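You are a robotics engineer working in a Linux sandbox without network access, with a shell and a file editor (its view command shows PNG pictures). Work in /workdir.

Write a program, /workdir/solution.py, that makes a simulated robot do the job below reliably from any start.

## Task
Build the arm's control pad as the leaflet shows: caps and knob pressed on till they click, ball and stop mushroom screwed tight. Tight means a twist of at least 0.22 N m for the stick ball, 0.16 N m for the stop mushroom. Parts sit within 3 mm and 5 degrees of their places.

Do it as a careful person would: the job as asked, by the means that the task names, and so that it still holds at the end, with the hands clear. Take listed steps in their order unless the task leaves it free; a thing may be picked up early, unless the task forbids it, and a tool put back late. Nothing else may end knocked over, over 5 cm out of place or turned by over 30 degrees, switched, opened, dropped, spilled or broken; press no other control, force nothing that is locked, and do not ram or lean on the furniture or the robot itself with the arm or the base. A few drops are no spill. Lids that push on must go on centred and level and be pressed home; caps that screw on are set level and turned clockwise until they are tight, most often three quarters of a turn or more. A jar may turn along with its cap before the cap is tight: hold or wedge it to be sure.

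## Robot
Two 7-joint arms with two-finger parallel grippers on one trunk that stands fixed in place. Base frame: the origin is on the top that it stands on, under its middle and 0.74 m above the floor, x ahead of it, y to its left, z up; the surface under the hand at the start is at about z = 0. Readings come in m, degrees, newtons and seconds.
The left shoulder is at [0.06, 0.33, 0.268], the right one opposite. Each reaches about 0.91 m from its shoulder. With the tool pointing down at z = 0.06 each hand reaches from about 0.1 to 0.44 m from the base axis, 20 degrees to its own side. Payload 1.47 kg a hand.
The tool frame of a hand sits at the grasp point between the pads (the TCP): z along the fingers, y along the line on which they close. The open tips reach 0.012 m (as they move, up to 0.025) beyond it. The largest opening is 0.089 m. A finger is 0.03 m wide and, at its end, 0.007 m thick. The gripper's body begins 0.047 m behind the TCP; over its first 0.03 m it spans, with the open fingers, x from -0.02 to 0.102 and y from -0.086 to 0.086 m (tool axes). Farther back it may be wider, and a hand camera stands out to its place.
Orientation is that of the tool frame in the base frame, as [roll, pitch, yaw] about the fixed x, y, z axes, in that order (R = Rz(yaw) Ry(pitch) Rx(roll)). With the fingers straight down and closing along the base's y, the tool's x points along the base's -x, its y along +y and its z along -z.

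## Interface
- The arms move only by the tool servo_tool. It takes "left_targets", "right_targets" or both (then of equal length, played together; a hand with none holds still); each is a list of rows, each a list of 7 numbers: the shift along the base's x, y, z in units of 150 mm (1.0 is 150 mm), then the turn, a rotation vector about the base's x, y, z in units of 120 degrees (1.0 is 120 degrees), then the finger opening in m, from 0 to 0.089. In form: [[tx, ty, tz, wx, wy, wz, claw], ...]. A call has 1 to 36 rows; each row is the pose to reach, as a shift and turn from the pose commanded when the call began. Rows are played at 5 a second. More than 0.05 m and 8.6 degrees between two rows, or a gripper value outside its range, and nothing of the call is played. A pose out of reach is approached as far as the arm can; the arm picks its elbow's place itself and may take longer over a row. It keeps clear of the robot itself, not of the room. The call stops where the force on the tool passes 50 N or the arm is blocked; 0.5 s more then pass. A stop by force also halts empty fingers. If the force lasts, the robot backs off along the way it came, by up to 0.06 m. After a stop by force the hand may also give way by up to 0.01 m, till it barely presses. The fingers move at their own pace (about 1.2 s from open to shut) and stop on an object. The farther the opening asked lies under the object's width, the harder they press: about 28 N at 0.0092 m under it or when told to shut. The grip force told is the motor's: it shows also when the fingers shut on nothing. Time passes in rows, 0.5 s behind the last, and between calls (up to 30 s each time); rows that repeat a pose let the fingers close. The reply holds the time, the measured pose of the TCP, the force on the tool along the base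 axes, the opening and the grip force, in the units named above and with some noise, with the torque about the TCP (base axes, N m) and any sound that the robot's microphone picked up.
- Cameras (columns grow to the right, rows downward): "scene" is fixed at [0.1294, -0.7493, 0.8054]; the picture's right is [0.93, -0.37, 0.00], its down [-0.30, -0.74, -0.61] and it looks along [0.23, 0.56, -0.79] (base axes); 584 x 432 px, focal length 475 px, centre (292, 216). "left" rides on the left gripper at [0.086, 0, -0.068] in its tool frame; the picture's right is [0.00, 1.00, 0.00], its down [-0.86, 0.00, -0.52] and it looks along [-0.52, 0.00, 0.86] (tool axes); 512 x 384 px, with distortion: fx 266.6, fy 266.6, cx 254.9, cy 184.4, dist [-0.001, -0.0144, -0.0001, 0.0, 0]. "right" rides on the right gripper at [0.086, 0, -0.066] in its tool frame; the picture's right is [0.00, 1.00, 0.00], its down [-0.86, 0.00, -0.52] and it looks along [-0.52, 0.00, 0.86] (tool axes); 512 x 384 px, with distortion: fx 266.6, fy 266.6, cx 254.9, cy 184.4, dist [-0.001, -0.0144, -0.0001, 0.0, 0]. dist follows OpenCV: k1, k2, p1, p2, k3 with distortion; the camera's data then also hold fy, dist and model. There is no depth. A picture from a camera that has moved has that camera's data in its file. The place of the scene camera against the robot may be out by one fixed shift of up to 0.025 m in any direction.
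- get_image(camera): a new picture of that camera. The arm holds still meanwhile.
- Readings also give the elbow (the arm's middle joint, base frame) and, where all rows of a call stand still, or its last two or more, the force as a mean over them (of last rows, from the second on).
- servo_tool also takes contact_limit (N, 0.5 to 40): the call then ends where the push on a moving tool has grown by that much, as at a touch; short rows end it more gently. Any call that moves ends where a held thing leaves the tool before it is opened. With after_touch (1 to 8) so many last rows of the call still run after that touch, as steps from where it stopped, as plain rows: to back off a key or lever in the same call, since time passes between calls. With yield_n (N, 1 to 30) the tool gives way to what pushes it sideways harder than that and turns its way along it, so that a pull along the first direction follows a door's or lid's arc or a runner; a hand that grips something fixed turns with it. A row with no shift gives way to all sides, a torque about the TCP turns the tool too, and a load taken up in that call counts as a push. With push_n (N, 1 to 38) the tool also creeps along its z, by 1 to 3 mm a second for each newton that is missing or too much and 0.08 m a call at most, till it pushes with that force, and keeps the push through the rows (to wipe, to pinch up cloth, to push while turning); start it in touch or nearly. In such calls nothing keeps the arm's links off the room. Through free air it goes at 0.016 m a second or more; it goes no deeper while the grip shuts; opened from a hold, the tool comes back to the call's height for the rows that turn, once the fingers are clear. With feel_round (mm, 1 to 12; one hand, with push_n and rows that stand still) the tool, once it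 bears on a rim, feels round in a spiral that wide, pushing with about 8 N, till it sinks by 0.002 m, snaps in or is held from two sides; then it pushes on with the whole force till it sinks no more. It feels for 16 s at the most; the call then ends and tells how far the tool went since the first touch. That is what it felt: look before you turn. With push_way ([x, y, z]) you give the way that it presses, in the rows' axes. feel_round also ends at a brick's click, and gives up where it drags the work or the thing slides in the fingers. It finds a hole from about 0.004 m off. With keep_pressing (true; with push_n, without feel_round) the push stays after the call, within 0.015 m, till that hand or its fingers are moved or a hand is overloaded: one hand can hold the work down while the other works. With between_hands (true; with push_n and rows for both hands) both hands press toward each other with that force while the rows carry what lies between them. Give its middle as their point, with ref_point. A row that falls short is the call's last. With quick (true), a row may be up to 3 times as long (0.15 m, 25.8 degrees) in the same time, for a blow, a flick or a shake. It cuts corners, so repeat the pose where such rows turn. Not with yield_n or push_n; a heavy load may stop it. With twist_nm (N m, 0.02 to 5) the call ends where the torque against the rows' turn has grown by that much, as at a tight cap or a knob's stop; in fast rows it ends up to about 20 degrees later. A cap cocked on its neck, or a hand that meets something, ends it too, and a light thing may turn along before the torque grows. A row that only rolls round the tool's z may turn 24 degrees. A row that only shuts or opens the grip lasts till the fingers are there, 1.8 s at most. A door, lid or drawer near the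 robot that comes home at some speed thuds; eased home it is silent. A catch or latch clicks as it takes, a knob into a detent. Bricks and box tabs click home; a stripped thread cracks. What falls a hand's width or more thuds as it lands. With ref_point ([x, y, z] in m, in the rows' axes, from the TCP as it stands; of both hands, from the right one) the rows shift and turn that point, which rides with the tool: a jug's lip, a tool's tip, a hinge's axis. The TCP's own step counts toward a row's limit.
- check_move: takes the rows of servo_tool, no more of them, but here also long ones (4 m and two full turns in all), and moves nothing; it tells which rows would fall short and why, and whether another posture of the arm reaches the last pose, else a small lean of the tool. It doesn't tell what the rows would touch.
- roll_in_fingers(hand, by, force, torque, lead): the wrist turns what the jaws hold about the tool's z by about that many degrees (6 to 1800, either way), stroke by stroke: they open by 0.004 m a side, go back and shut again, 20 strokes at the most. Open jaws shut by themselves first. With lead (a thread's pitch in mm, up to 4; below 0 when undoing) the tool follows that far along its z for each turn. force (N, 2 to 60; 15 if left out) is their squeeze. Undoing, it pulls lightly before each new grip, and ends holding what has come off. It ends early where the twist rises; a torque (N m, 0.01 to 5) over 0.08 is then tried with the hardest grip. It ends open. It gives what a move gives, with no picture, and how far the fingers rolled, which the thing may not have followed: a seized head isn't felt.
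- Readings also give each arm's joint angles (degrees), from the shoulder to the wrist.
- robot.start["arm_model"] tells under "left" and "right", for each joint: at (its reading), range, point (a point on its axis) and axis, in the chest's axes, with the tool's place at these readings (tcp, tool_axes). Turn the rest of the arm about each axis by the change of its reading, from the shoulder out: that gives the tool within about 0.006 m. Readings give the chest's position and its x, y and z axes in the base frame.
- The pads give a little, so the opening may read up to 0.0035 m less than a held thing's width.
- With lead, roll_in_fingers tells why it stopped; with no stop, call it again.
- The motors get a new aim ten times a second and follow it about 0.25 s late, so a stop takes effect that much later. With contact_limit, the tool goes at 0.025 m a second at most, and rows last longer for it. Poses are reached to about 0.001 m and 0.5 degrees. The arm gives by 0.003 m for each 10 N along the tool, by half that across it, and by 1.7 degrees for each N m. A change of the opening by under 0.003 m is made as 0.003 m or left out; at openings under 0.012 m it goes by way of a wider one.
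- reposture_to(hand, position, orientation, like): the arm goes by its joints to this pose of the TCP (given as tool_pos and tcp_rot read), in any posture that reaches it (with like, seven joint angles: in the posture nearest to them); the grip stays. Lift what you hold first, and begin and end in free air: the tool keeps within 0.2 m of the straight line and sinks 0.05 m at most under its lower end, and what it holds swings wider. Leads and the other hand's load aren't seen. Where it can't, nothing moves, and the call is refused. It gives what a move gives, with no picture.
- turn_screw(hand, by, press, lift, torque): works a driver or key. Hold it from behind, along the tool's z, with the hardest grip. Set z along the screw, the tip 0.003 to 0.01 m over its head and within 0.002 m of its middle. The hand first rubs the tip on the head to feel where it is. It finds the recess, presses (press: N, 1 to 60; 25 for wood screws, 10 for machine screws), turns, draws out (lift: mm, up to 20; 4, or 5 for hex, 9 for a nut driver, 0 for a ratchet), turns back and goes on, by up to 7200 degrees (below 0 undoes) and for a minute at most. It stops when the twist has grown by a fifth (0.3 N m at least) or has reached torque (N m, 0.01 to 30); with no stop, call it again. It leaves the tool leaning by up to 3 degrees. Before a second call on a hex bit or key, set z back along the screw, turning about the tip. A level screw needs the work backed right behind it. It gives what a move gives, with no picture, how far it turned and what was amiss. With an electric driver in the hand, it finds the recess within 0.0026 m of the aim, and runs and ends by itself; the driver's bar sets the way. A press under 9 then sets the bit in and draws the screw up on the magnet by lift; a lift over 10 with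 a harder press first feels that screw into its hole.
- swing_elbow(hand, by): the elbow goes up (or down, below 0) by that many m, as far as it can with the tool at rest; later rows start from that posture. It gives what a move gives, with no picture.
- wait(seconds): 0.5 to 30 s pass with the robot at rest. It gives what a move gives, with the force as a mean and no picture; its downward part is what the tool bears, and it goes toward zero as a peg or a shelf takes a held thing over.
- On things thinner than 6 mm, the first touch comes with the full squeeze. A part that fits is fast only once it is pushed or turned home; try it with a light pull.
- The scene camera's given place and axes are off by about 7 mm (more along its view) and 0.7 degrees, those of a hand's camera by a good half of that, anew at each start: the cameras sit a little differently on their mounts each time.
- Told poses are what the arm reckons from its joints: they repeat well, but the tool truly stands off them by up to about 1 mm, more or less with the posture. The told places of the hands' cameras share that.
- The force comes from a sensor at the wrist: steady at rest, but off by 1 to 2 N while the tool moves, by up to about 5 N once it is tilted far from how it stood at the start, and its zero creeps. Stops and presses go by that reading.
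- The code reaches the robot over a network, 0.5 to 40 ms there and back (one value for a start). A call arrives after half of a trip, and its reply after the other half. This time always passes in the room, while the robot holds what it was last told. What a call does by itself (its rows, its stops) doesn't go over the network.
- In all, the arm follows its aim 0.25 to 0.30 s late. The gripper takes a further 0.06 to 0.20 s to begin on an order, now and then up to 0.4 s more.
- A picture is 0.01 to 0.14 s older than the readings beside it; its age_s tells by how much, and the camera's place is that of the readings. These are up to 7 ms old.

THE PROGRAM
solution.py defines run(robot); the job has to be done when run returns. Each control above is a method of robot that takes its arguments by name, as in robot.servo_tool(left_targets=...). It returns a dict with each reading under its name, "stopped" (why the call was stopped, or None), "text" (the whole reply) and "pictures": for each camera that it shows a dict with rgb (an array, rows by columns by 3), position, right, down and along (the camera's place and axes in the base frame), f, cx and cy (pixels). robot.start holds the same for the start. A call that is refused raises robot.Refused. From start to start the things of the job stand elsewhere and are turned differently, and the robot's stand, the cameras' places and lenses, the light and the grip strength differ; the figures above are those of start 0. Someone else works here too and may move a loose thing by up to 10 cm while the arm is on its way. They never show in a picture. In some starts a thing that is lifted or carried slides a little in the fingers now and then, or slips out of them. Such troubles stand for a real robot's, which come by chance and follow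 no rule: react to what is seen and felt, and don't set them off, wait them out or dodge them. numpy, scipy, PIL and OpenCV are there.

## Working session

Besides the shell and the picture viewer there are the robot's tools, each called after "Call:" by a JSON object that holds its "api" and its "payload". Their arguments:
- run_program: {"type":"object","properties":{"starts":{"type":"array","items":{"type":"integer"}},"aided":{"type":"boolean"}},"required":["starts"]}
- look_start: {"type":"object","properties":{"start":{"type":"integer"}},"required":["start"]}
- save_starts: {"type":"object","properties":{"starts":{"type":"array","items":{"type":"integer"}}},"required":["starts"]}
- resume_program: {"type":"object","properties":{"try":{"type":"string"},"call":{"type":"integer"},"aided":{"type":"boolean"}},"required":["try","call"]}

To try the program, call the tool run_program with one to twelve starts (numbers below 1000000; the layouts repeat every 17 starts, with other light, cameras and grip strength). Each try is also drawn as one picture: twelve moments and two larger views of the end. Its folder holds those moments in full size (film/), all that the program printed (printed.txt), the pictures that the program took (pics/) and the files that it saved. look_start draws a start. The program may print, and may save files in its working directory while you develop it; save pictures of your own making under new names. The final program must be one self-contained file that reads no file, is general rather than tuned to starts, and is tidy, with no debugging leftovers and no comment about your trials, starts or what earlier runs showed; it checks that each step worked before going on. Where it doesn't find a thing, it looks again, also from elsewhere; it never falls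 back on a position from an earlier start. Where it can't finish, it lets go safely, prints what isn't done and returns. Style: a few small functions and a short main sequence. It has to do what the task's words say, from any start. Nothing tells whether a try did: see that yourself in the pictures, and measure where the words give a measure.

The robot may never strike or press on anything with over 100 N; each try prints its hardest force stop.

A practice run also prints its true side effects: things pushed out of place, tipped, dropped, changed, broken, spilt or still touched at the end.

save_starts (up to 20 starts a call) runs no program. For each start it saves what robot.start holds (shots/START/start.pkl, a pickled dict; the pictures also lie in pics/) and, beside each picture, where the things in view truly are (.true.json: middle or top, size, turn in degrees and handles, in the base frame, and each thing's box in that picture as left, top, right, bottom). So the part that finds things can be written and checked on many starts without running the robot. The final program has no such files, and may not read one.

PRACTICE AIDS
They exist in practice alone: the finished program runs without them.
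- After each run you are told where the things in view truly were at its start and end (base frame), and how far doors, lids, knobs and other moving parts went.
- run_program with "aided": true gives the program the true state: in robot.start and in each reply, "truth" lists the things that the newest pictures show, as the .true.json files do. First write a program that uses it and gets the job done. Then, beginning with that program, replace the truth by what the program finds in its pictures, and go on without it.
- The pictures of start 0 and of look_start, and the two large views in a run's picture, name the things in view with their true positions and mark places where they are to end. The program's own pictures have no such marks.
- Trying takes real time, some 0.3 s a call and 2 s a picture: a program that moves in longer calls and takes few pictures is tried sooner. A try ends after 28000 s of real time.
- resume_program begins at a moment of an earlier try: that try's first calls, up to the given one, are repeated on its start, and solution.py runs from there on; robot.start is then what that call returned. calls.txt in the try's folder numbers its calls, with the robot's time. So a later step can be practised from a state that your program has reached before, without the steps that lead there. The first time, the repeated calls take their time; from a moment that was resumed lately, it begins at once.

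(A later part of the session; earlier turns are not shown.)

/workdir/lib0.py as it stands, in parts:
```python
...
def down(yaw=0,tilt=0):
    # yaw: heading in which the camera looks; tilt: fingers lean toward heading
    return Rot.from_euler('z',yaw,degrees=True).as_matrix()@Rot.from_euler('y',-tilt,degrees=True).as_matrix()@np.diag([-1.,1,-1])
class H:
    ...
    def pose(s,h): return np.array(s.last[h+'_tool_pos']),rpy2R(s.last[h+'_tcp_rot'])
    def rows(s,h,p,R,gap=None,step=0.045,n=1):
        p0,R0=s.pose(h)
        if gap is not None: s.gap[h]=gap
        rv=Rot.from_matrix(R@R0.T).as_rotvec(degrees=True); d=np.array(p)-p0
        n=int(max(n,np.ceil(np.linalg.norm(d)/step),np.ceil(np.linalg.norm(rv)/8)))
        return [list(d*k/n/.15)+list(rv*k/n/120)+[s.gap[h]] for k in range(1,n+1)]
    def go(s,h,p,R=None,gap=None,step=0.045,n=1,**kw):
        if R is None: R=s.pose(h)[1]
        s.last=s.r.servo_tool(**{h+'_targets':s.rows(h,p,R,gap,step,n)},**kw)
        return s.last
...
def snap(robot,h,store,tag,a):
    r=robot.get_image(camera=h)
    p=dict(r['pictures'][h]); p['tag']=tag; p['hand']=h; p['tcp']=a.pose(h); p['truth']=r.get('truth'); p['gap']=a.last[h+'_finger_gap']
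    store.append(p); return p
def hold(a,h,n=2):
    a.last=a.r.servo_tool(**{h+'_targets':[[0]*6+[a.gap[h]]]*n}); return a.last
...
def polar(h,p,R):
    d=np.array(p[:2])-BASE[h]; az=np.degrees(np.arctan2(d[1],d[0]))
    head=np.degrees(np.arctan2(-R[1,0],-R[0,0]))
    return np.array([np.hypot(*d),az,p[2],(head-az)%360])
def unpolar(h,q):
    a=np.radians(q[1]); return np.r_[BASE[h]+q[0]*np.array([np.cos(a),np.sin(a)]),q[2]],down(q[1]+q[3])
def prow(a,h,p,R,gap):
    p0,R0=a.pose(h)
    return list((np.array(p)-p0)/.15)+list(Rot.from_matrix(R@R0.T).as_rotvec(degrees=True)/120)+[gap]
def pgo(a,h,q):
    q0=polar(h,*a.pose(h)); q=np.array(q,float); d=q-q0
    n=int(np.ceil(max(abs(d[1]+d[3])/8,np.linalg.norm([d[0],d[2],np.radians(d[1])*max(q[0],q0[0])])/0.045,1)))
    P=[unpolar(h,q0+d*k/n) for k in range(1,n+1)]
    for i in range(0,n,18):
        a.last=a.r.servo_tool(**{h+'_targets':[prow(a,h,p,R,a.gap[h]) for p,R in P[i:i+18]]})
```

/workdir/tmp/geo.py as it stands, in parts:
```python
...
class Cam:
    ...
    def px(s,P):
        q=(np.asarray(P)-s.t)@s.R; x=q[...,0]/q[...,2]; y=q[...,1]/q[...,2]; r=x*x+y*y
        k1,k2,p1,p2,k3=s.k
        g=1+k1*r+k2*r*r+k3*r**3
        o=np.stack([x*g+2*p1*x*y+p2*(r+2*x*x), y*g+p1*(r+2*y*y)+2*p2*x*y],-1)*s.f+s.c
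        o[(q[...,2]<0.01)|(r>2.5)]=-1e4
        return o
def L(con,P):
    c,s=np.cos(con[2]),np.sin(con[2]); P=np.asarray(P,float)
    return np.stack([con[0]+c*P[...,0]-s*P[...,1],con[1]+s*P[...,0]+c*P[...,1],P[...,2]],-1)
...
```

View /workdir/runs/005_start3/film.png

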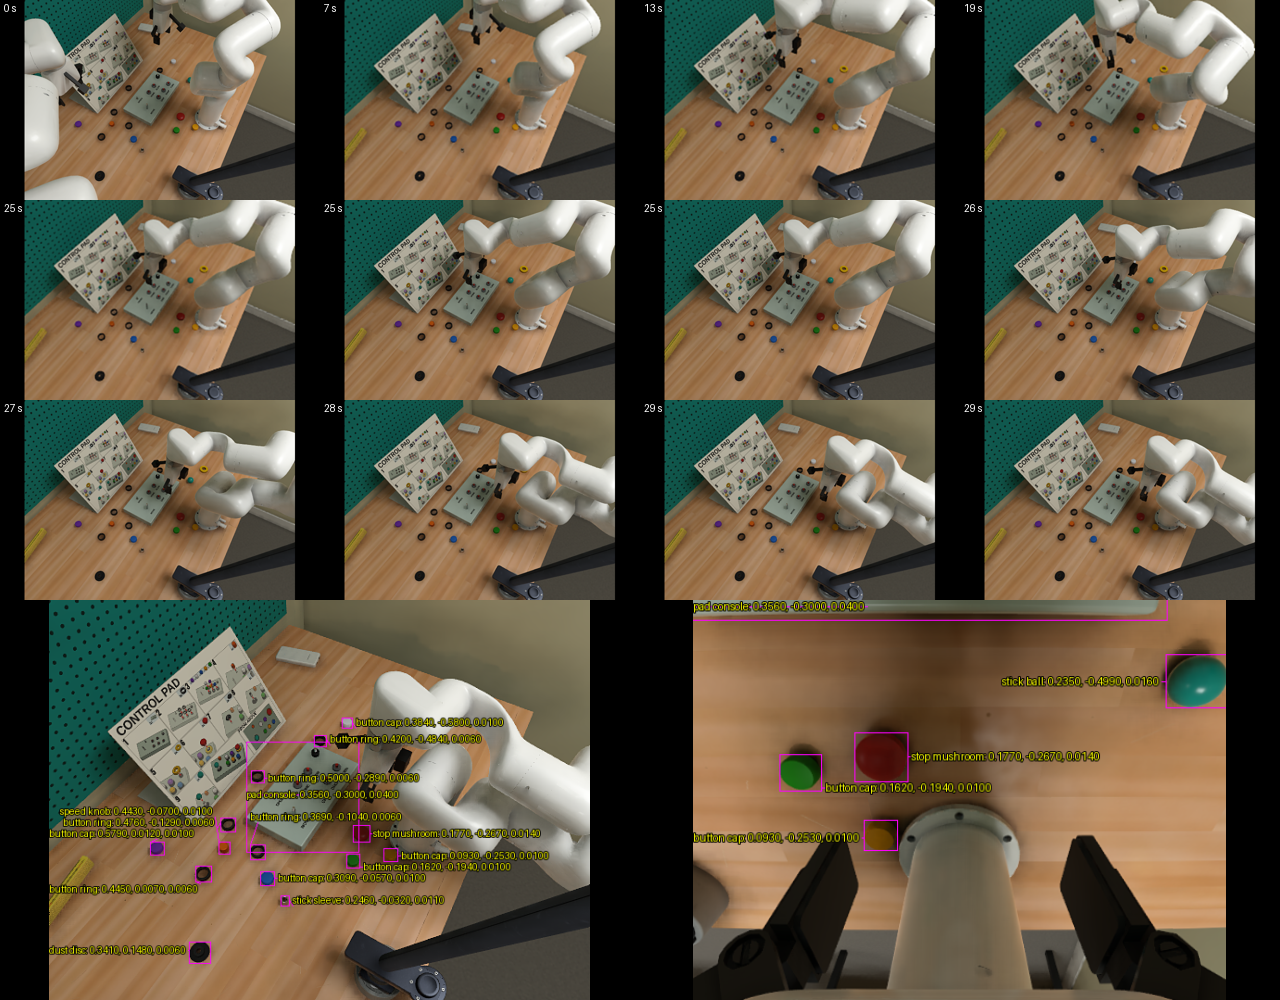

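```bash
cd /workdir; cat lib0.py > solution.py; cat >> solution.py <<'E'
import re
def short(t):
    if 'every row' in t: return 'ok'
    m=re.search(r'row (\d+): (.*?); short by ([\d.]+) m and ([\d.]+) degrees;?(.*)',t)
    return f"r{m.group(1)} {m.group(2)[-22:]} {m.group(3)} {m.group(5)[:100]}" if m else t
def path(a,h,q,lean,gap):
    q0=polar(h,*a.pose(h)); q=np.array(q,float); rows=[]
    pe,_=unpolar(h,q); Re=down(q[1]+q[3],lean)
    pre=pe+[0,0,0.04]-Re[:,2]*0.05
    qq=polar(h,pre,down(q[1]+q[3]))
    for k in range(1,9):
        t=q0+(qq-q0)*k/8; p,_=unpolar(h,t)
        rows.append(prow(a,h,p,down(t[1]+t[3],lean*k/8),gap))
    rows.append(prow(a,h,pe+[0,0,0.02],Re,gap))
    rows.append(prow(a,h,pe,Re,gap))
    return rows
def run(robot):
    a=H(robot)
    pgo(a,'left',[0.33,60,0.4,180])
    h='right'
    pgo(a,h,[0.33,0,0.25,180]);pgo(a,h,[0.3,0,0.2,180])
    for az in (0,66):
      for rel in (180,150,120):
        for lean in (0,10,15,20,25,30):
            o=[]
            for r in (0.17,0.15,0.13,0.115,0.1,0.084):
                t=short(robot.check_move(right_targets=path(a,h,[r,az,0.016,rel],lean,0.05))['text'])
                if t!='ok':
                    print(az,rel,lean,'fails at',r,t); break
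            else: print(az,rel,lean,'all ok')
    for p in [(0.097,-0.054),(0.058,0.077),(0.06,-0.091),(0.083,0.052),(0.089,-0.049),(0.11,0.01),(-0.088,-0.108),(0.039,0.146),(0.133,0.062)]:
        o=[]
        for rel in range(30,331,30):
            q=polar(h,[p[0],p[1],0.016],down(0)); q[3]=rel
            t=short(robot.check_move(right_targets=path(a,h,q,0,0.05))['text'])
            o.append(f"{(rel+q[1]+180)%360-180:.0f}:{t[:3]}")
        print(p,o,t)
    pgo(a,h,[0.3,0,0.2,180]);pgo(a,h,[0.3,-60,0.35,180])
    h='left'
    pgo(a,h,[0.33,-30,0.25,180])
    for p in [(0.093,-0.253),(0.145,-0.283),(0.171,-0.308),(0.177,-0.267),(0.162,-0.194),(0.084,-0.216),(0.039,-0.146)]:
      for lean in (0,15):
        o=[]
        for rel in range(0,361,30):
            q=polar(h,[p[0],p[1],0.016],down(0)); q[3]=rel
            t=short(robot.check_move(left_targets=path(a,h,q,lean,0.05))['text'])
            o.append(f"{(rel+q[1]+180)%360-180:.0f}:{t[:3]}")
        print(p,lean,o,t)
E
```

```text
(no output)
```

Call:
{"api": "run_program", "payload": {"starts": [3]}}

```text
start 3: the program ran to its end; ended at 31 s after 421 calls; force stops 0; side effects: none; picture: runs/006_start3/film.png
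truly, at the start (base frame, m): pad console middle [0.356, -0.3, 0.04], turned -90.0 degrees; button ring middle [0.42, -0.484, 0.006], turned -52.0 degrees; button ring middle [0.5, -0.289, 0.006], turned -138.0 degrees; button ring middle [0.369, -0.104, 0.006], turned -122.0 degrees; button ring middle [0.476, -0.129, 0.006], turned -88.0 degrees; button ring middle [0.445, 0.007, 0.006], turned -85.0 degrees; dust disc middle [0.341, 0.148, 0.006], turned -129.0 degrees; stick sleeve middle [0.246, -0.032, 0.011], turned 9.0 degrees; button cap middle [0.162, -0.194, 0.01], turned 61.0 degrees; button cap middle [0.093, -0.253, 0.01], turned 69.0 degrees; button cap middle [0.309, -0.057, 0.01], turned 148.0 degrees; button cap middle [0.384, -0.58, 0.01], turned -152.0 degrees; button cap middle [0.579, 0.012, 0.01], turned -65.0 degrees; stick ball middle [0.235, -0.499, 0.016], turned 21.0 degrees; stop mushroom middle [0.177, -0.267, 0.014], turned -163.0 degrees; speed knob middle [0.443, -0.07, 0.01], turned -71.0 degrees
truly, at the end (base frame, m): pad console middle [0.356, -0.3, 0.04], turned -90.0 degrees; button ring middle [0.42, -0.484, 0.006], turned -52.0 degrees; button ring middle [0.5, -0.289, 0.006], turned -138.0 degrees; button ring middle [0.369, -0.104, 0.006], turned -122.0 degrees; button ring middle [0.476, -0.129, 0.006], turned -88.0 degrees; button ring middle [0.445, 0.007, 0.006], turned -85.0 degrees; dust disc middle [0.341, 0.148, 0.006], turned -129.0 degrees; stick sleeve middle [0.246, -0.032, 0.011], turned 9.0 degrees; stop collar middle [0.206, -0.618, 0.006], turned -59.0 degrees; button cap middle [0.162, -0.194, 0.01], turned 61.0 degrees; button cap middle [0.093, -0.253, 0.01], turned 69.0 degrees; button cap middle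 [0.309, -0.057, 0.01], turned 148.0 degrees; button cap middle [0.384, -0.58, 0.01], turned -152.0 degrees; button cap middle [0.579, 0.012, 0.01], turned -65.0 degrees; stick ball middle [0.235, -0.499, 0.016], turned 21.0 degrees; stop mushroom middle [0.177, -0.267, 0.014], turned -163.0 degrees
7 ', '40:r8 ', '70:r8 ', '100:r8 ', '130:r8 ', '160:r8 ', '-170:r8 ', '-140:r8 ', '-110:r8 ', '-80:r7 '] r7 uld meet the other arm 0.001  no clear posture reaches the last pose from here)
(0.171, -0.308) 15 ['-80:r7 ', '-50:r7 ', '-20:r7 ', '10:r7 ', '40:r7 ', '70:r7 ', '100:r8 ', '130:r8 ', '160:r8 ', '-170:r8 ', '-140:r8 ', '-110:r8 ', '-80:r7 '] r7 uld meet the other arm 0.001  no clear posture reaches the last pose from here)
(0.177, -0.267) 0 ['-79:r8 ', '-49:r8 ', '-19:r8 ', '11:r7 ', '41:r8 ', '71:r8 ', '101:r8 ', '131:r8 ', '161:r8 ', '-169:r8 ', '-139:r8 ', '-109:r8 ', '-79:r8 '] r8 uld meet the other arm 0.053  no clear posture reaches the last pose from here; it does with the tool turned by [-29.0, -6.0, 0.0
(0.177, -0.267) 15 ['-79:r8 ', '-49:r8 ', '-19:r7 ', '11:r7 ', '41:r7 ', '71:r7 ', '101:r8 ', '131:r8 ', '161:r8 ', '-169:r8 ', '-139:r8 ', '-109:r8 ', '-79:r8 '] r8 uld meet the other arm 0.021  no clear posture reaches the last pose from here; it does with the tool turned by [-15.0, -3.0, 0.0
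(0.162, -0.194) 0 ['-79:r8 ', '-49:r8 ', '-19:r8 ', '11:r8 ', '41:r8 ', '71:r8 ', '101:r8 ', '131:r8 ', '161:r8 ', '-169:r8 ', '-139:r8 ', '-109:r8 ', '-79:r8 '] r8 uld meet the other arm 0.016  no clear posture reaches the last pose from here; it does with the tool turned by [-3.0, 15.0, 0.0]
(0.162, -0.194) 15 ['-79:ok', '-49:r8 ', '-19:r8 ', '11:r7 ', '41:r7 ', '71:r8 ', '101:r8 ', '131:r8 ', '161:ok', '-169:ok', '-139:ok', '-109:ok', '-79:ok'] ok
(0.084, -0.216) 0 ['-87:r7 ', '-57:r7 ', '-27:r7 ', '3:r7 ', '33:r7 ', '63:r7 ', '93:r7 ', '123:r7 ', '153:r7 ', '-177:r7 ', '-147:r7 ', '-117:r7 ', '-87:r7 '] r7 uld meet the other arm 0.055  no clear posture reaches the last pose from here; it does with the tool turned by [-15.0, -1.0, 0.0
(0.084, -0.216) 15 ['-87:r8 ', '-57:r7 ', '-27:r7 ', '3:r7 ', '33:r7 ', '63:r7 ', '93:r7 ', '123:r7 ', '153:r7 ', '-177:r8 ', '-147:r8 ', '-117:ok', '-87:r8 '] r8 uld meet the other arm 0.017  another posture of the arm reaches the last pose)
(0.039, -0.146) 0 ['-93:r6 ', '-63:r7 ', '-33:r8 ', '-3:r8 ', '27:r8 ', '57:r8 ', '87:r8 ', '117:r8 ', '147:r8 ', '177:r8 ', '-153:r8 ', '-123:r8 ', '-93:r6 '] r6  meet the robot's body 0.002  another posture of the arm reaches the last pose)
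(0.039, -0.146) 15 ['-93:r6 ', '-63:r7 ', '-33:r8 ', '-3:r7 ', '27:r7 ', '57:r7 ', '87:r7 ', '117:r7 ', '147:r8 ', '177:ok', '-153:ok', '-123:ok', '-93:r6 '] r6  meet the robot's body 0.001  another posture of the arm reaches the last pose)
```

```bash
cd /workdir; cat runs/006_start3/printed.txt | cut -c1-330 | head -46
```

```text
0 180 0 fails at 0.17 r9 (1 is at the shoulder) 0.013  another posture of the arm reaches the last pose)
0 180 10 fails at 0.13 r9  meet the robot's body 0.006  another posture of the arm reaches the last pose)
0 180 15 fails at 0.1 r9  meet the robot's body 0.029  no clear posture reaches the last pose from here; it does with the tool turned by [-10.0, 11.0, 3.0
0 180 20 fails at 0.084 r9  meet the robot's body 0.049  no clear posture reaches the last pose from here; it does with the tool turned by [-10.0, 11.0, 4.0
0 180 25 fails at 0.084 r9  meet the robot's body 0.019  no clear posture reaches the last pose from here; it does with the tool turned by [-10.0, 11.0, 4.0
0 180 30 fails at 0.084 r9  meet the robot's body 0.006  another posture of the arm reaches the last pose)
0 150 0 fails at 0.17 r9 (1 is at the shoulder) 0.014  another posture of the arm reaches the last pose)
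0 150 10 fails at 0.13 r9 (1 is at the shoulder) 0.009  another posture of the arm reaches the last pose)
0 150 15 fails at 0.115 r10  meet the robot's body 0.021  another posture of the arm reaches the last pose)
0 150 20 fails at 0.1 r9  meet the robot's body 0.055  no clear posture reaches the last pose from here; it does with the tool turned by [15.0, 26.0, 0.0]
0 150 25 fails at 0.1 r9  meet the robot's body 0.047  no clear posture reaches the last pose from here; it does with the tool turned by [14.0, 4.0, -4.0]
0 150 30 fails at 0.115 r9  meet the robot's body 0.006  another posture of the arm reaches the last pose)
0 120 0 fails at 0.17 r9 (1 is at the shoulder) 0.008  another posture of the arm reaches the last pose)
0 120 10 fails at 0.15 r9  meet the robot's body 0.006  another posture of the arm reaches the last pose)
0 120 15 fails at 0.13 r9  meet the robot's body 0.052  no clear posture reaches the last pose from here; it does with the tool turned by [4.0, 14.0, 3.0] 
0 120 20 fails at 0.13 r9  meet the robot's body 0.042  no clear posture reaches the last pose from here; it does with the tool turned by [-7.0, 12.0, 5.0]
0 120 25 fails at 0.13 r9  meet the robot's body 0.034  another posture of the arm reaches the last pose)
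0 120 30 fails at 0.13 r9  meet the robot's body 0.03  another posture of the arm reaches the last pose)
66 180 0 fails at 0.17 r9 (1 is at the shoulder) 0.015  another posture of the arm reaches the last pose)
66 180 10 fails at 0.13 r9  meet the robot's body 0.006  another posture of the arm reaches the last pose)
66 180 15 fails at 0.1 r10 (1 is at the shoulder) 0.022  another posture of the arm reaches the last pose)
66 180 20 fails at 0.084 r9  meet the robot's body 0.014  no clear posture reaches the last pose from here; it does with the tool turned by [-14.0, -5.0, 4.0
66 180 25 fails at 0.084 r9  meet the robot's body 0.007  another posture of the arm reaches the last pose)
66 180 30 fails at 0.084 r9  meet the robot's body 0.01  another posture of the arm reaches the last pose)
66 150 0 fails at 0.17 r9 (1 is at the shoulder) 0.013  another posture of the arm reaches the last pose)
66 150 10 fails at 0.13 r9 (1 is at the shoulder) 0.009  another posture of the arm reaches the last pose)
66 150 15 fails at 0.115 r10  meet the robot's body 0.021  another posture of the arm reaches the last pose)
66 150 20 fails at 0.1 r9  meet the robot's body 0.061  no clear posture reaches the last pose from here; it does with the tool turned by [-9.0, 12.0, 0.0]
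66 150 25 fails at 0.1 r9  meet the robot's body 0.043  no clear posture reaches the last pose from here; it does with the tool turned by [-9.0, 12.0, 0.0]
66 150 30 fails at 0.1 r9  meet the robot's body 0.037  no clear posture reaches the last pose from here; it does with the tool turned by [-14.0, 3.0, 5.0]
66 120 0 fails at 0.17 r9 (1 is at the shoulder) 0.015  another posture of the arm reaches the last pose)
66 120 10 fails at 0.15 r9  meet the robot's body 0.007  another posture of the arm reaches the last pose)
66 120 15 fails at 0.13 r9  meet the robot's body 0.01  no clear posture reaches the last pose from here; it does with the tool turned by [-14.0, -2.0, 4.0
66 120 20 fails at 0.115 r9  meet the robot's body 0.065  no clear posture reaches the last pose from here)
66 120 25 fails at 0.115 r9  meet the robot's body 0.064  no clear posture reaches the last pose from here)
66 120 30 fails at 0.115 r9  meet the robot's body 0.061  no clear posture reaches the last pose from here)
(0.097, -0.054) ['112:ok', '142:ok', '172:ok', '-158:ok', '-128:r9 ', '-98:r10', '-68:ok', '-38:r9 ', '-8:r10', '22:r8 ', '52:r9 '] r9  meet the robot's body 0.02  no clear posture reaches the last pose from here; it does with the tool turned by [-4.0, 30.0, 0.0]
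(0.058, 0.077) ['120:r9 ', '150:r9 ', '-180:r9 ', '-150:ok', '-120:ok', '-90:ok', '-60:r9 ', '-30:r9 ', '0:r8 ', '30:r7 ', '60:r6 '] r6  meet the robot's body 0.005  no clear posture reaches the last pose from here; it does with the tool turned by [-8.0, 29.0, 0.0]
(0.06, -0.091) ['120:ok', '150:ok', '-180:ok', '-150:r9 ', '-120:r10', '-90:ok', '-60:r9 ', '-30:ok', '0:r8 ', '30:r7 ', '60:r6 '] r6 (1 is at the shoulder) 0.002  no clear posture reaches the last pose from here; it does with the tool turned by [-4.0, 14.0, 0.0]
(0.083, 0.052) ['117:r9 ', '147:r9 ', '177:ok', '-153:ok', '-123:ok', '-93:r9 ', '-63:r9 ', '-33:r9 ', '-3:ok', '27:r7 ', '57:r10'] r10  meet the robot's body 0.023  no clear posture reaches the last pose from here; it does with the tool turned by [-13.0, 8.0, 0.0]
(0.089, -0.049) ['114:ok', '144:ok', '174:ok', '-156:r10', '-126:r9 ', '-96:r9 ', '-66:ok', '-36:r9 ', '-6:r10', '24:r8 ', '54:r9 '] r9  meet the robot's body 0.026  no clear posture reaches the last pose from here)
(0.11, 0.01) ['112:r9 ', '142:ok', '172:ok', '-158:ok', '-128:ok', '-98:r9 ', '-68:r9 ', '-38:ok', '-8:r9 ', '22:r8 ', '52:ok'] ok
(-0.088, -0.108) ['154:r7 ', '-176:r7 ', '-146:r7 ', '-116:r6 ', '-86:r6 ', '-56:r7 ', '-26:r7 ', '4:r6 ', '34:r6 ', '64:r6 ', '94:r6 '] r6  meet the robot's body 0.01  another posture of the arm reaches the last pose)
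(0.039, 0.146) ['123:r8 ', '153:r8 ', '-177:r8 ', '-147:r8 ', '-117:r8 ', '-87:r8 ', '-57:r8 ', '-27:r8 ', '3:r8 ', '33:r7 ', '63:r6 '] r6  meet the robot's body 0.008  another posture of the arm reaches the last pose)
(0.133, 0.062) ['109:ok', '139:ok', '169:ok', '-161:ok', '-131:ok', '-101:ok', '-71:ok', '-41:ok', '-11:ok', '19:r8 ', '49:r7 '] r7  meet the robot's body 0.001  another posture of the arm reaches the last pose)
(0.093, -0.253) 0 ['-87:r7 ', '-57:r7 ', '-27:r7 ', '3:r6 ', '33:r6 ', '63:r7 ', '93:r7 ', '123:r7 ', '153:r7 ', '-177:r7 ', '-147:r7 ', '-117:r7 ', '-87:r7 '] r7 uld meet the other arm 0.042  no clear posture reaches the last pose from here)
```

Call:
{"api": "save_starts", "payload": {"starts": [17,18,19,20,21,22,23,24,25,26,27,28,29,30,31,32,33,34,35,36]}}

```text
shots/17: start.pkl, pics/000_scene.true.json, pics/000_right.true.json, pics/000_left.true.json
shots/18: start.pkl, pics/000_scene.true.json, pics/000_right.true.json, pics/000_left.true.json
shots/19: start.pkl, pics/000_scene.true.json, pics/000_right.true.json, pics/000_left.true.json
shots/20: start.pkl, pics/000_scene.true.json, pics/000_right.true.json, pics/000_left.true.json
shots/21: start.pkl, pics/000_scene.true.json, pics/000_right.true.json, pics/000_left.true.json
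shots/22: start.pkl, pics/000_scene.true.json, pics/000_right.true.json, pics/000_left.true.json
shots/23: start.pkl, pics/000_scene.true.json, pics/000_right.true.json, pics/000_left.true.json
shots/24: start.pkl, pics/000_scene.true.json, pics/000_right.true.json, pics/000_left.true.json
shots/25: start.pkl, pics/000_scene.true.json, pics/000_right.true.json, pics/000_left.true.json
shots/26: start.pkl, pics/000_scene.true.json, pics/000_right.true.json, pics/000_left.true.json
shots/27: start.pkl, pics/000_scene.true.json, pics/000_right.true.json, pics/000_left.true.json
shots/28: start.pkl, pics/000_scene.true.json, pics/000_right.true.json, pics/000_left.true.json
shots/29: start.pkl, pics/000_scene.true.json, pics/000_right.true.json, pics/000_left.true.json
shots/30: start.pkl, pics/000_scene.true.json, pics/000_right.true.json, pics/000_left.true.json
shots/31: start.pkl, pics/000_scene.true.json, pics/000_right.true.json, pics/000_left.true.json
shots/32: start.pkl, pics/000_scene.true.json, pics/000_right.true.json, pics/000_left.true.json
shots/33: start.pkl, pics/000_scene.true.json, pics/000_right.true.json, pics/000_left.true.json
shots/34: start.pkl, pics/000_scene.true.json, pics/000_right.true.json, pics/000_left.true.json
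shots/35: start.pkl, pics/000_scene.true.json, pics/000_right.true.json, pics/000_left.true.json
shots/36: start.pkl, pics/000_scene.true.json, pics/000_right.true.json, pics/000_left.true.json
```

```bash
cd /workdir; cat > tmp/col.py <<'E'
import sys; sys.path.insert(0,'tmp')
from geo import *
import json,glob
for s in (0,17,34,3,20):
    t=json.load(open(f'shots/{s}/pics/000_scene.true.json'))['things']
    print(s,[(o['centre'][:2]) for o in t[:6]])
crops={}
for s in range(37):
    d=pickle.load(open(f'shots/{s}/start.pkl','rb'))
    for c in('left','right'):
        im=d['pictures'][c]['rgb']
        for o in json.load(open(f'shots/{s}/pics/000_{c}.true.json'))['things']:
            if 'box' in o and o['name'] not in('pad console','leaflet'):
                b=o['box'];x,y=(b[0]+b[2])//2,(b[1]+b[3])//2
                if 20<x<492 and 20<y<230: crops.setdefault(o['name'],[]).append(im[y-20:y+20,x-20:x+20])
rows=[]
for k,v in crops.items():
    print(k,len(v))
    v=v[:72]
    for i in range(0,len(v),24):
        r=np.hstack(v[i:i+24]); rows.append(cv2.copyMakeBorder(r,0,0,0,960-r.shape[1],0))
cv2.imwrite('tmp/a.png',cv2.resize(np.vstack(rows)[:,:,::-1],None,fx=2,fy=2,interpolation=cv2.INTER_CUBIC))
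E
python3 tmp/col.py
```

```text
0 [[0.352, -0.195], [0.253, -0.518], [0.171, -0.308], [0.5, -0.157], [0.479, -0.086], [0.507, 0.049]]
17 [[0.352, -0.195], [0.253, -0.518], [0.171, -0.308], [0.15, -0.053], [0.5, -0.157], [0.479, -0.086]]
34 [[0.352, -0.195], [0.253, -0.518], [0.171, -0.308], [0.15, -0.053], [0.5, -0.157], [0.479, -0.086]]
3 [[0.356, -0.3], [0.42, -0.484], [0.5, -0.289], [0.369, -0.104], [0.476, -0.129], [0.445, 0.007]]
20 [[0.356, -0.3], [0.42, -0.484], [0.5, -0.289], [0.369, -0.104], [0.476, -0.129], [0.445, 0.007]]
button ring 106
dust disc 24
button cap 87
speed knob 24
stop collar 20
stick ball 18
stop mushroom 13
stick sleeve 12
```

View /workdir/tmp/a.png

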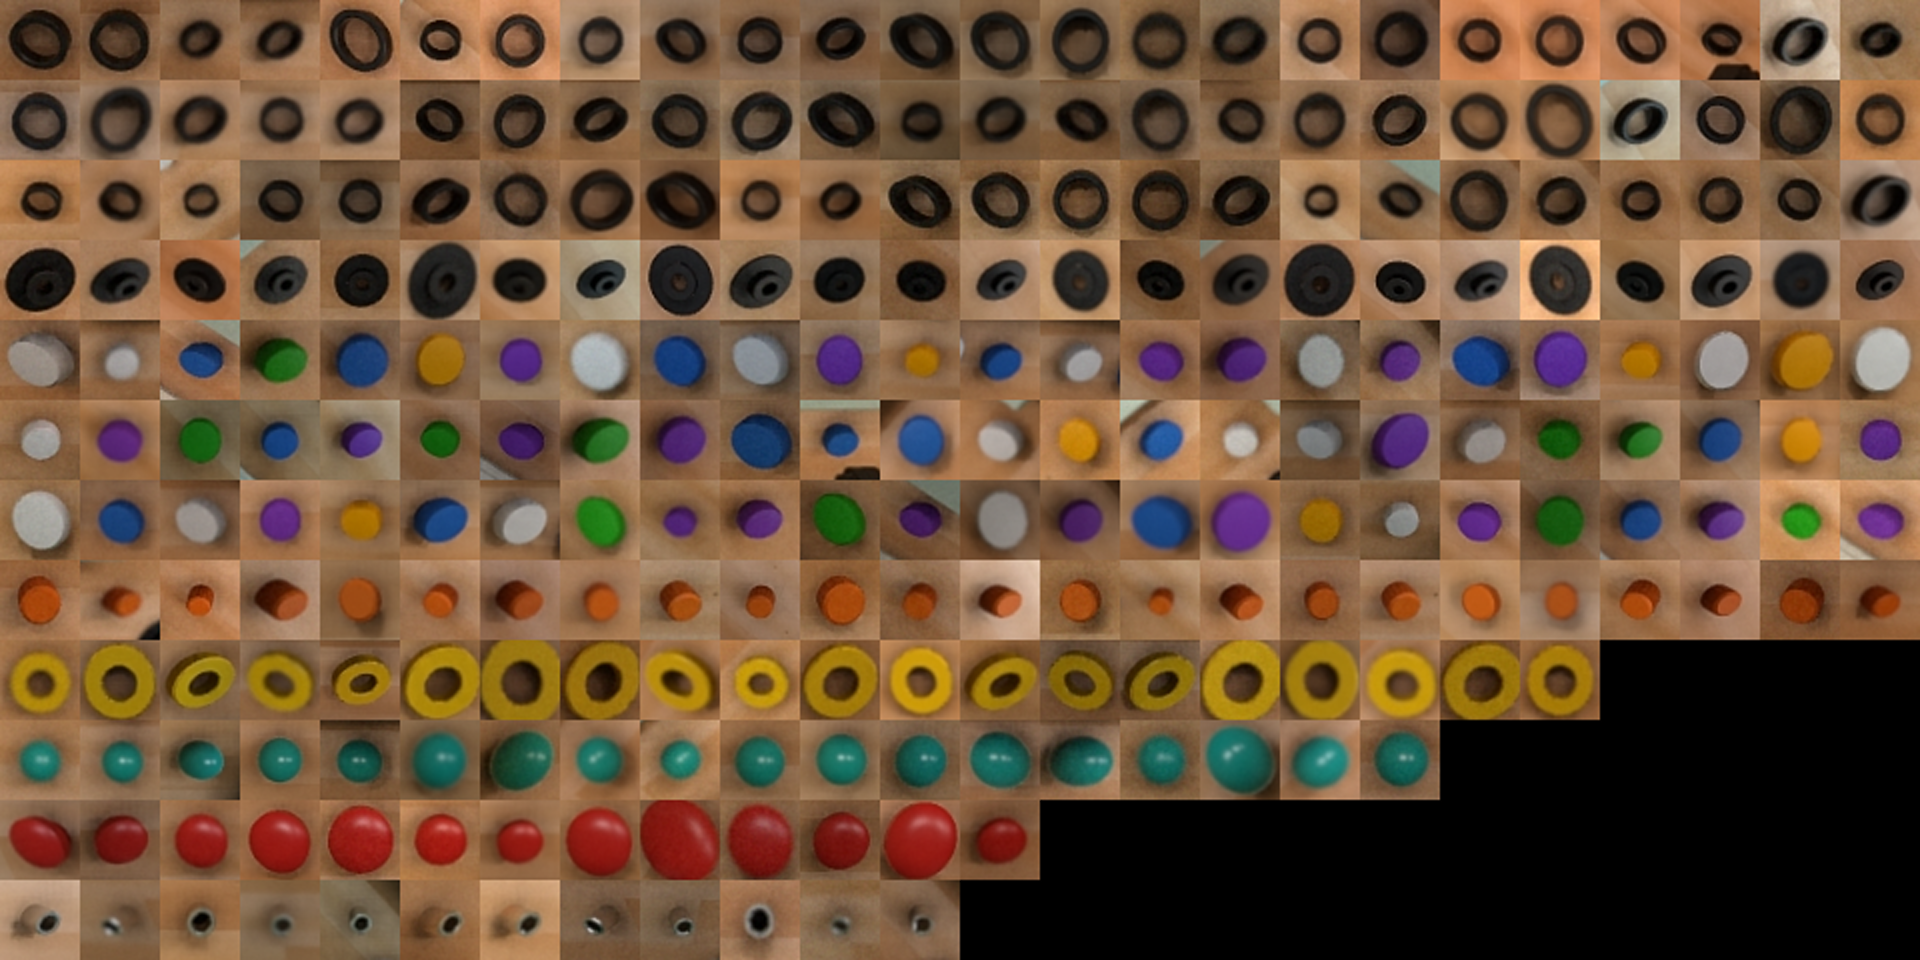

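```bash
cd /workdir; cat > tmp/g4.py <<'E'
import sys; sys.path.insert(0,'tmp')
from geo import *
S=pickle.load(open('runs/004_start1/geo.pkl','rb')); fix,con=pickle.load(open('tmp/fix1.pkl','rb'))
def ortho(cam,c,half=0.028,res=0.00015):
    d=np.array(c)-cam.t; d/=np.linalg.norm(d); e1=np.cross(d,[0,0,1]); e1/=np.linalg.norm(e1); e2=np.cross(e1,d)
    a,b=np.meshgrid(np.arange(-half,half,res),np.arange(half,-half,-res))
    m=cam.px(np.array(c)+a[...,None]*e1+b[...,None]*e2).astype(np.float32)
    im=cv2.remap(cam.rgb,m[...,0],m[...,1],cv2.INTER_CUBIC)[:,:,::-1].copy()
    im=((im/255.)**0.6*255).astype(np.uint8)
    def to(P):
        v=P-cam.t; q=cam.t+v*(((np.array(c)-cam.t)@d)/(v@d))[...,None]-c
        return np.stack([(q@e1+half)/res,(half-q@e2)/res],-1)
    return im,to
def draw(im,to,xy,prof):
    t=np.linspace(0,2*np.pi,48)
    for r,z in prof:
        P=np.c_[xy[0]+r/1000*np.cos(t),xy[1]+r/1000*np.sin(t),t*0+z/1000]
        for q in to(P): cv2.circle(im,tuple(q.round().astype(int).tolist()),0,(255,255,0),1)
if __name__=='__main__':
  items=[((0.452,0.372),[(17,0),(17,12),(13,12),(13,0)],[13,15,17]),
   ((0.613,0.378),[(21,0),(21,3),(10,12),(10,3),(5.5,12)],[16,18,24]),
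   ((0.210,0.063),[(7.5,0),(7.5,22),(5.5,22)],[19,20,0]),
   ((0.553,0.289),[(15,8),(15,18),(13,20),(12,0)],[21,23,26]),
   ((0.524,0.354),[(11,0),(11,18),(9.5,20)],[24,26,15]),
   ((0.11,0.01),[(20,14),(20,20),(13,0),(8,26.5)],[19,20]),
   (L(con,[0.0515,-0.0374,0])[:2],[(12,30),(12,35),(4,35),(4,46)],[7,8,6]),
   (L(con,[0.1145,0.036,0])[:2],[(11,30),(11,43),(5,43),(5,55)],[7,8,6]),
   (L(con,[-0.0605,0.051,0])[:2],[(5.5,30),(5.5,35),(3,35),(3,46)],[7,3,6]),
   (L(con,[-0.0845,-0.020,0])[:2],[(5,30),(5,68),(4,68),(4,80)],[7,3,4]),
   ]
  ims=[]
  for xy,prof,views in items:
    zc=(min(z for r,z in prof)+max(z for r,z in prof))/2000
    for i in views:
        im,to=ortho(Cam(S[i],fix),np.r_[xy,zc]); draw(im,to,xy,prof); ims.append(im)
  while len(ims)%5: ims.append(ims[0]*0)
  cv2.imwrite('tmp/a.png',np.vstack([np.hstack(ims[i:i+5]) for i in range(0,15,5)]))
  cv2.imwrite('tmp/b.png',np.vstack([np.hstack(ims[i:i+5]) for i in range(15,len(ims),5)]))
E
python3 tmp/g4.py
```

```text
(no output)
```

View /workdir/tmp/a.png

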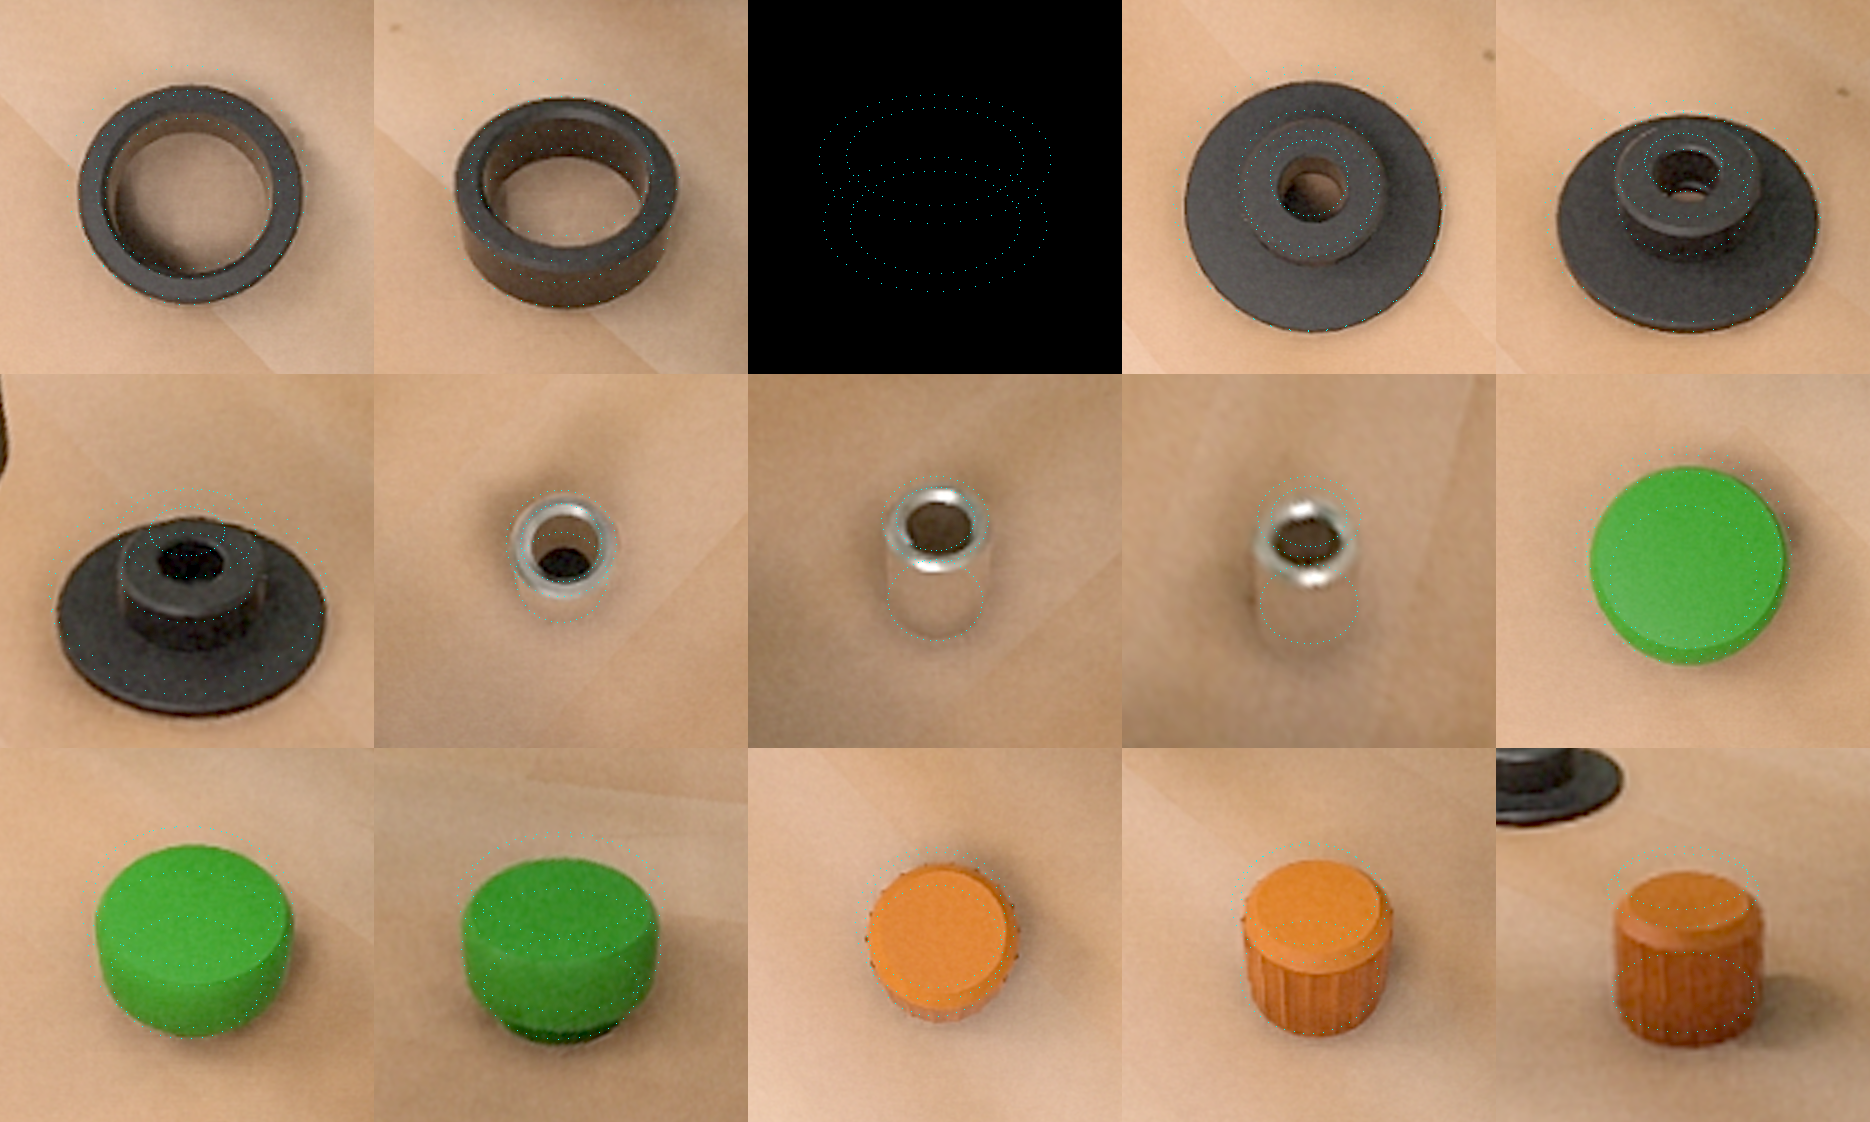

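View /workdir/tmp/b.png

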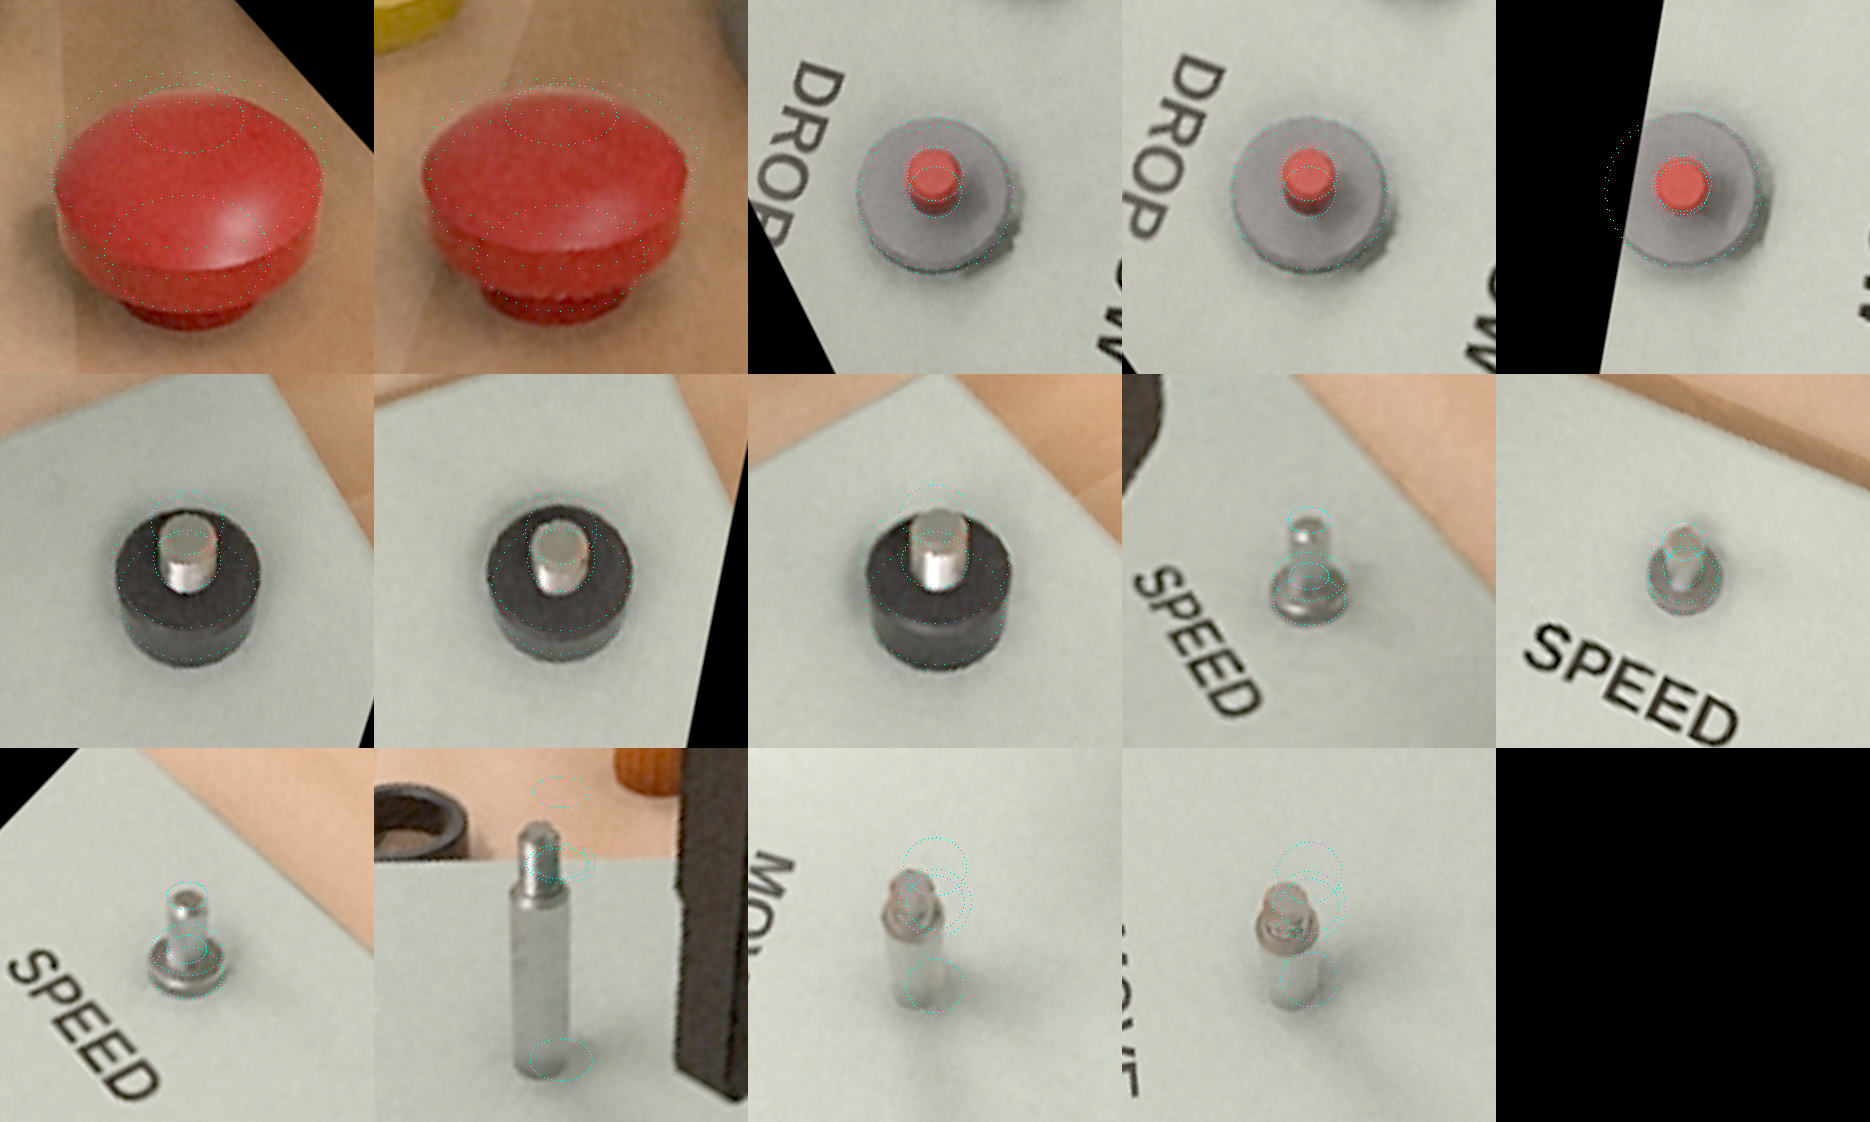

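```bash
cd /workdir; cat lib0.py > solution.py; cat >> solution.py <<'E'
def run(robot):
    a=H(robot); S=[]
    con=np.array([0.355518,0.193877,np.radians(-134.058)])
    def L(u,v,z):
        c,s=np.cos(con[2]),np.sin(con[2]); return np.array([con[0]+c*u-s*v,con[1]+s*u+c*v,z])
    a.go('right',[0.35,-0.3,0.35])
    h='left'
    pgo(a,h,[0.33,20,0.25,180])
    R=down(136)
    def touch(p,z0,z1,tag):
        a.go(h,[p[0],p[1],z0],R); hold(a,h,3)
        f0=a.last[h+'_wrist_force'][2]
        a.go(h,[p[0],p[1],z1],R,step=0.002,contact_limit=3); st=a.last['stopped']; z=a.last[h+'_tool_pos'][2]
        if tag=='table0.089': print(a.last['text'])
        hold(a,h,3); f=a.last[h+'_wrist_force'][2]-f0
        print(tag,'z stop',z,'z',a.last[h+'_tool_pos'][2],'f',round(f,1),'gap',a.last[h+'_finger_gap'],st)
        a.go(h,[p[0],p[1],z0],R)
    p=[0.42,0.47]
    a.go(h,[p[0],p[1],0.1],R)
    for g in (0.089,0.07,0.056,0.048,0.04,0.034,0.03,0.022,0.015,0.0):
        a.go(h,[p[0],p[1],0.032],R,gap=g,n=4); hold(a,h,4); snap(robot,h,S,'gap',a)
        touch(p,0.032,0.005,f'table{g}')
    a.go(h,[p[0],p[1],0.13],R)
    for tag,u,v,z in [('console',-0.04,-0.01,0.03),('console',0.1,0.0,0.03),('stem',0.0015,-0.0373,0.046),('stud',0.1145,0.036,0.055),('speed',-0.0605,0.051,0.046),('stick',-0.0845,-0.0235,0.08)]:
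        p=L(u,v,0.125); a.go(h,p,R); touch(p,z+0.04,z+0.015,tag); a.go(h,p,R)
    p=L(0,0,0.125)
    for k in range(6):
        t=p+np.random.uniform(-0.03,0.03,3)+[0,0,0.03]
        for i in range(4):
            a.go(h,t,R); r=a.last; P=robot.get_image(camera=h)['pictures'][h] if k<2 else None
            print(k,i,((a.pose(h)[0]-t)*1000).round(1),Rot.from_matrix(a.pose(h)[1]@R.T).as_rotvec(degrees=True).round(2), None if P is None else ((P['position']-t-R@[0.0865,0,-0.068])*1000).round(1))
    pickle.dump(S,open('gaps.pkl','wb'))
E
```

```text
(no output)
```

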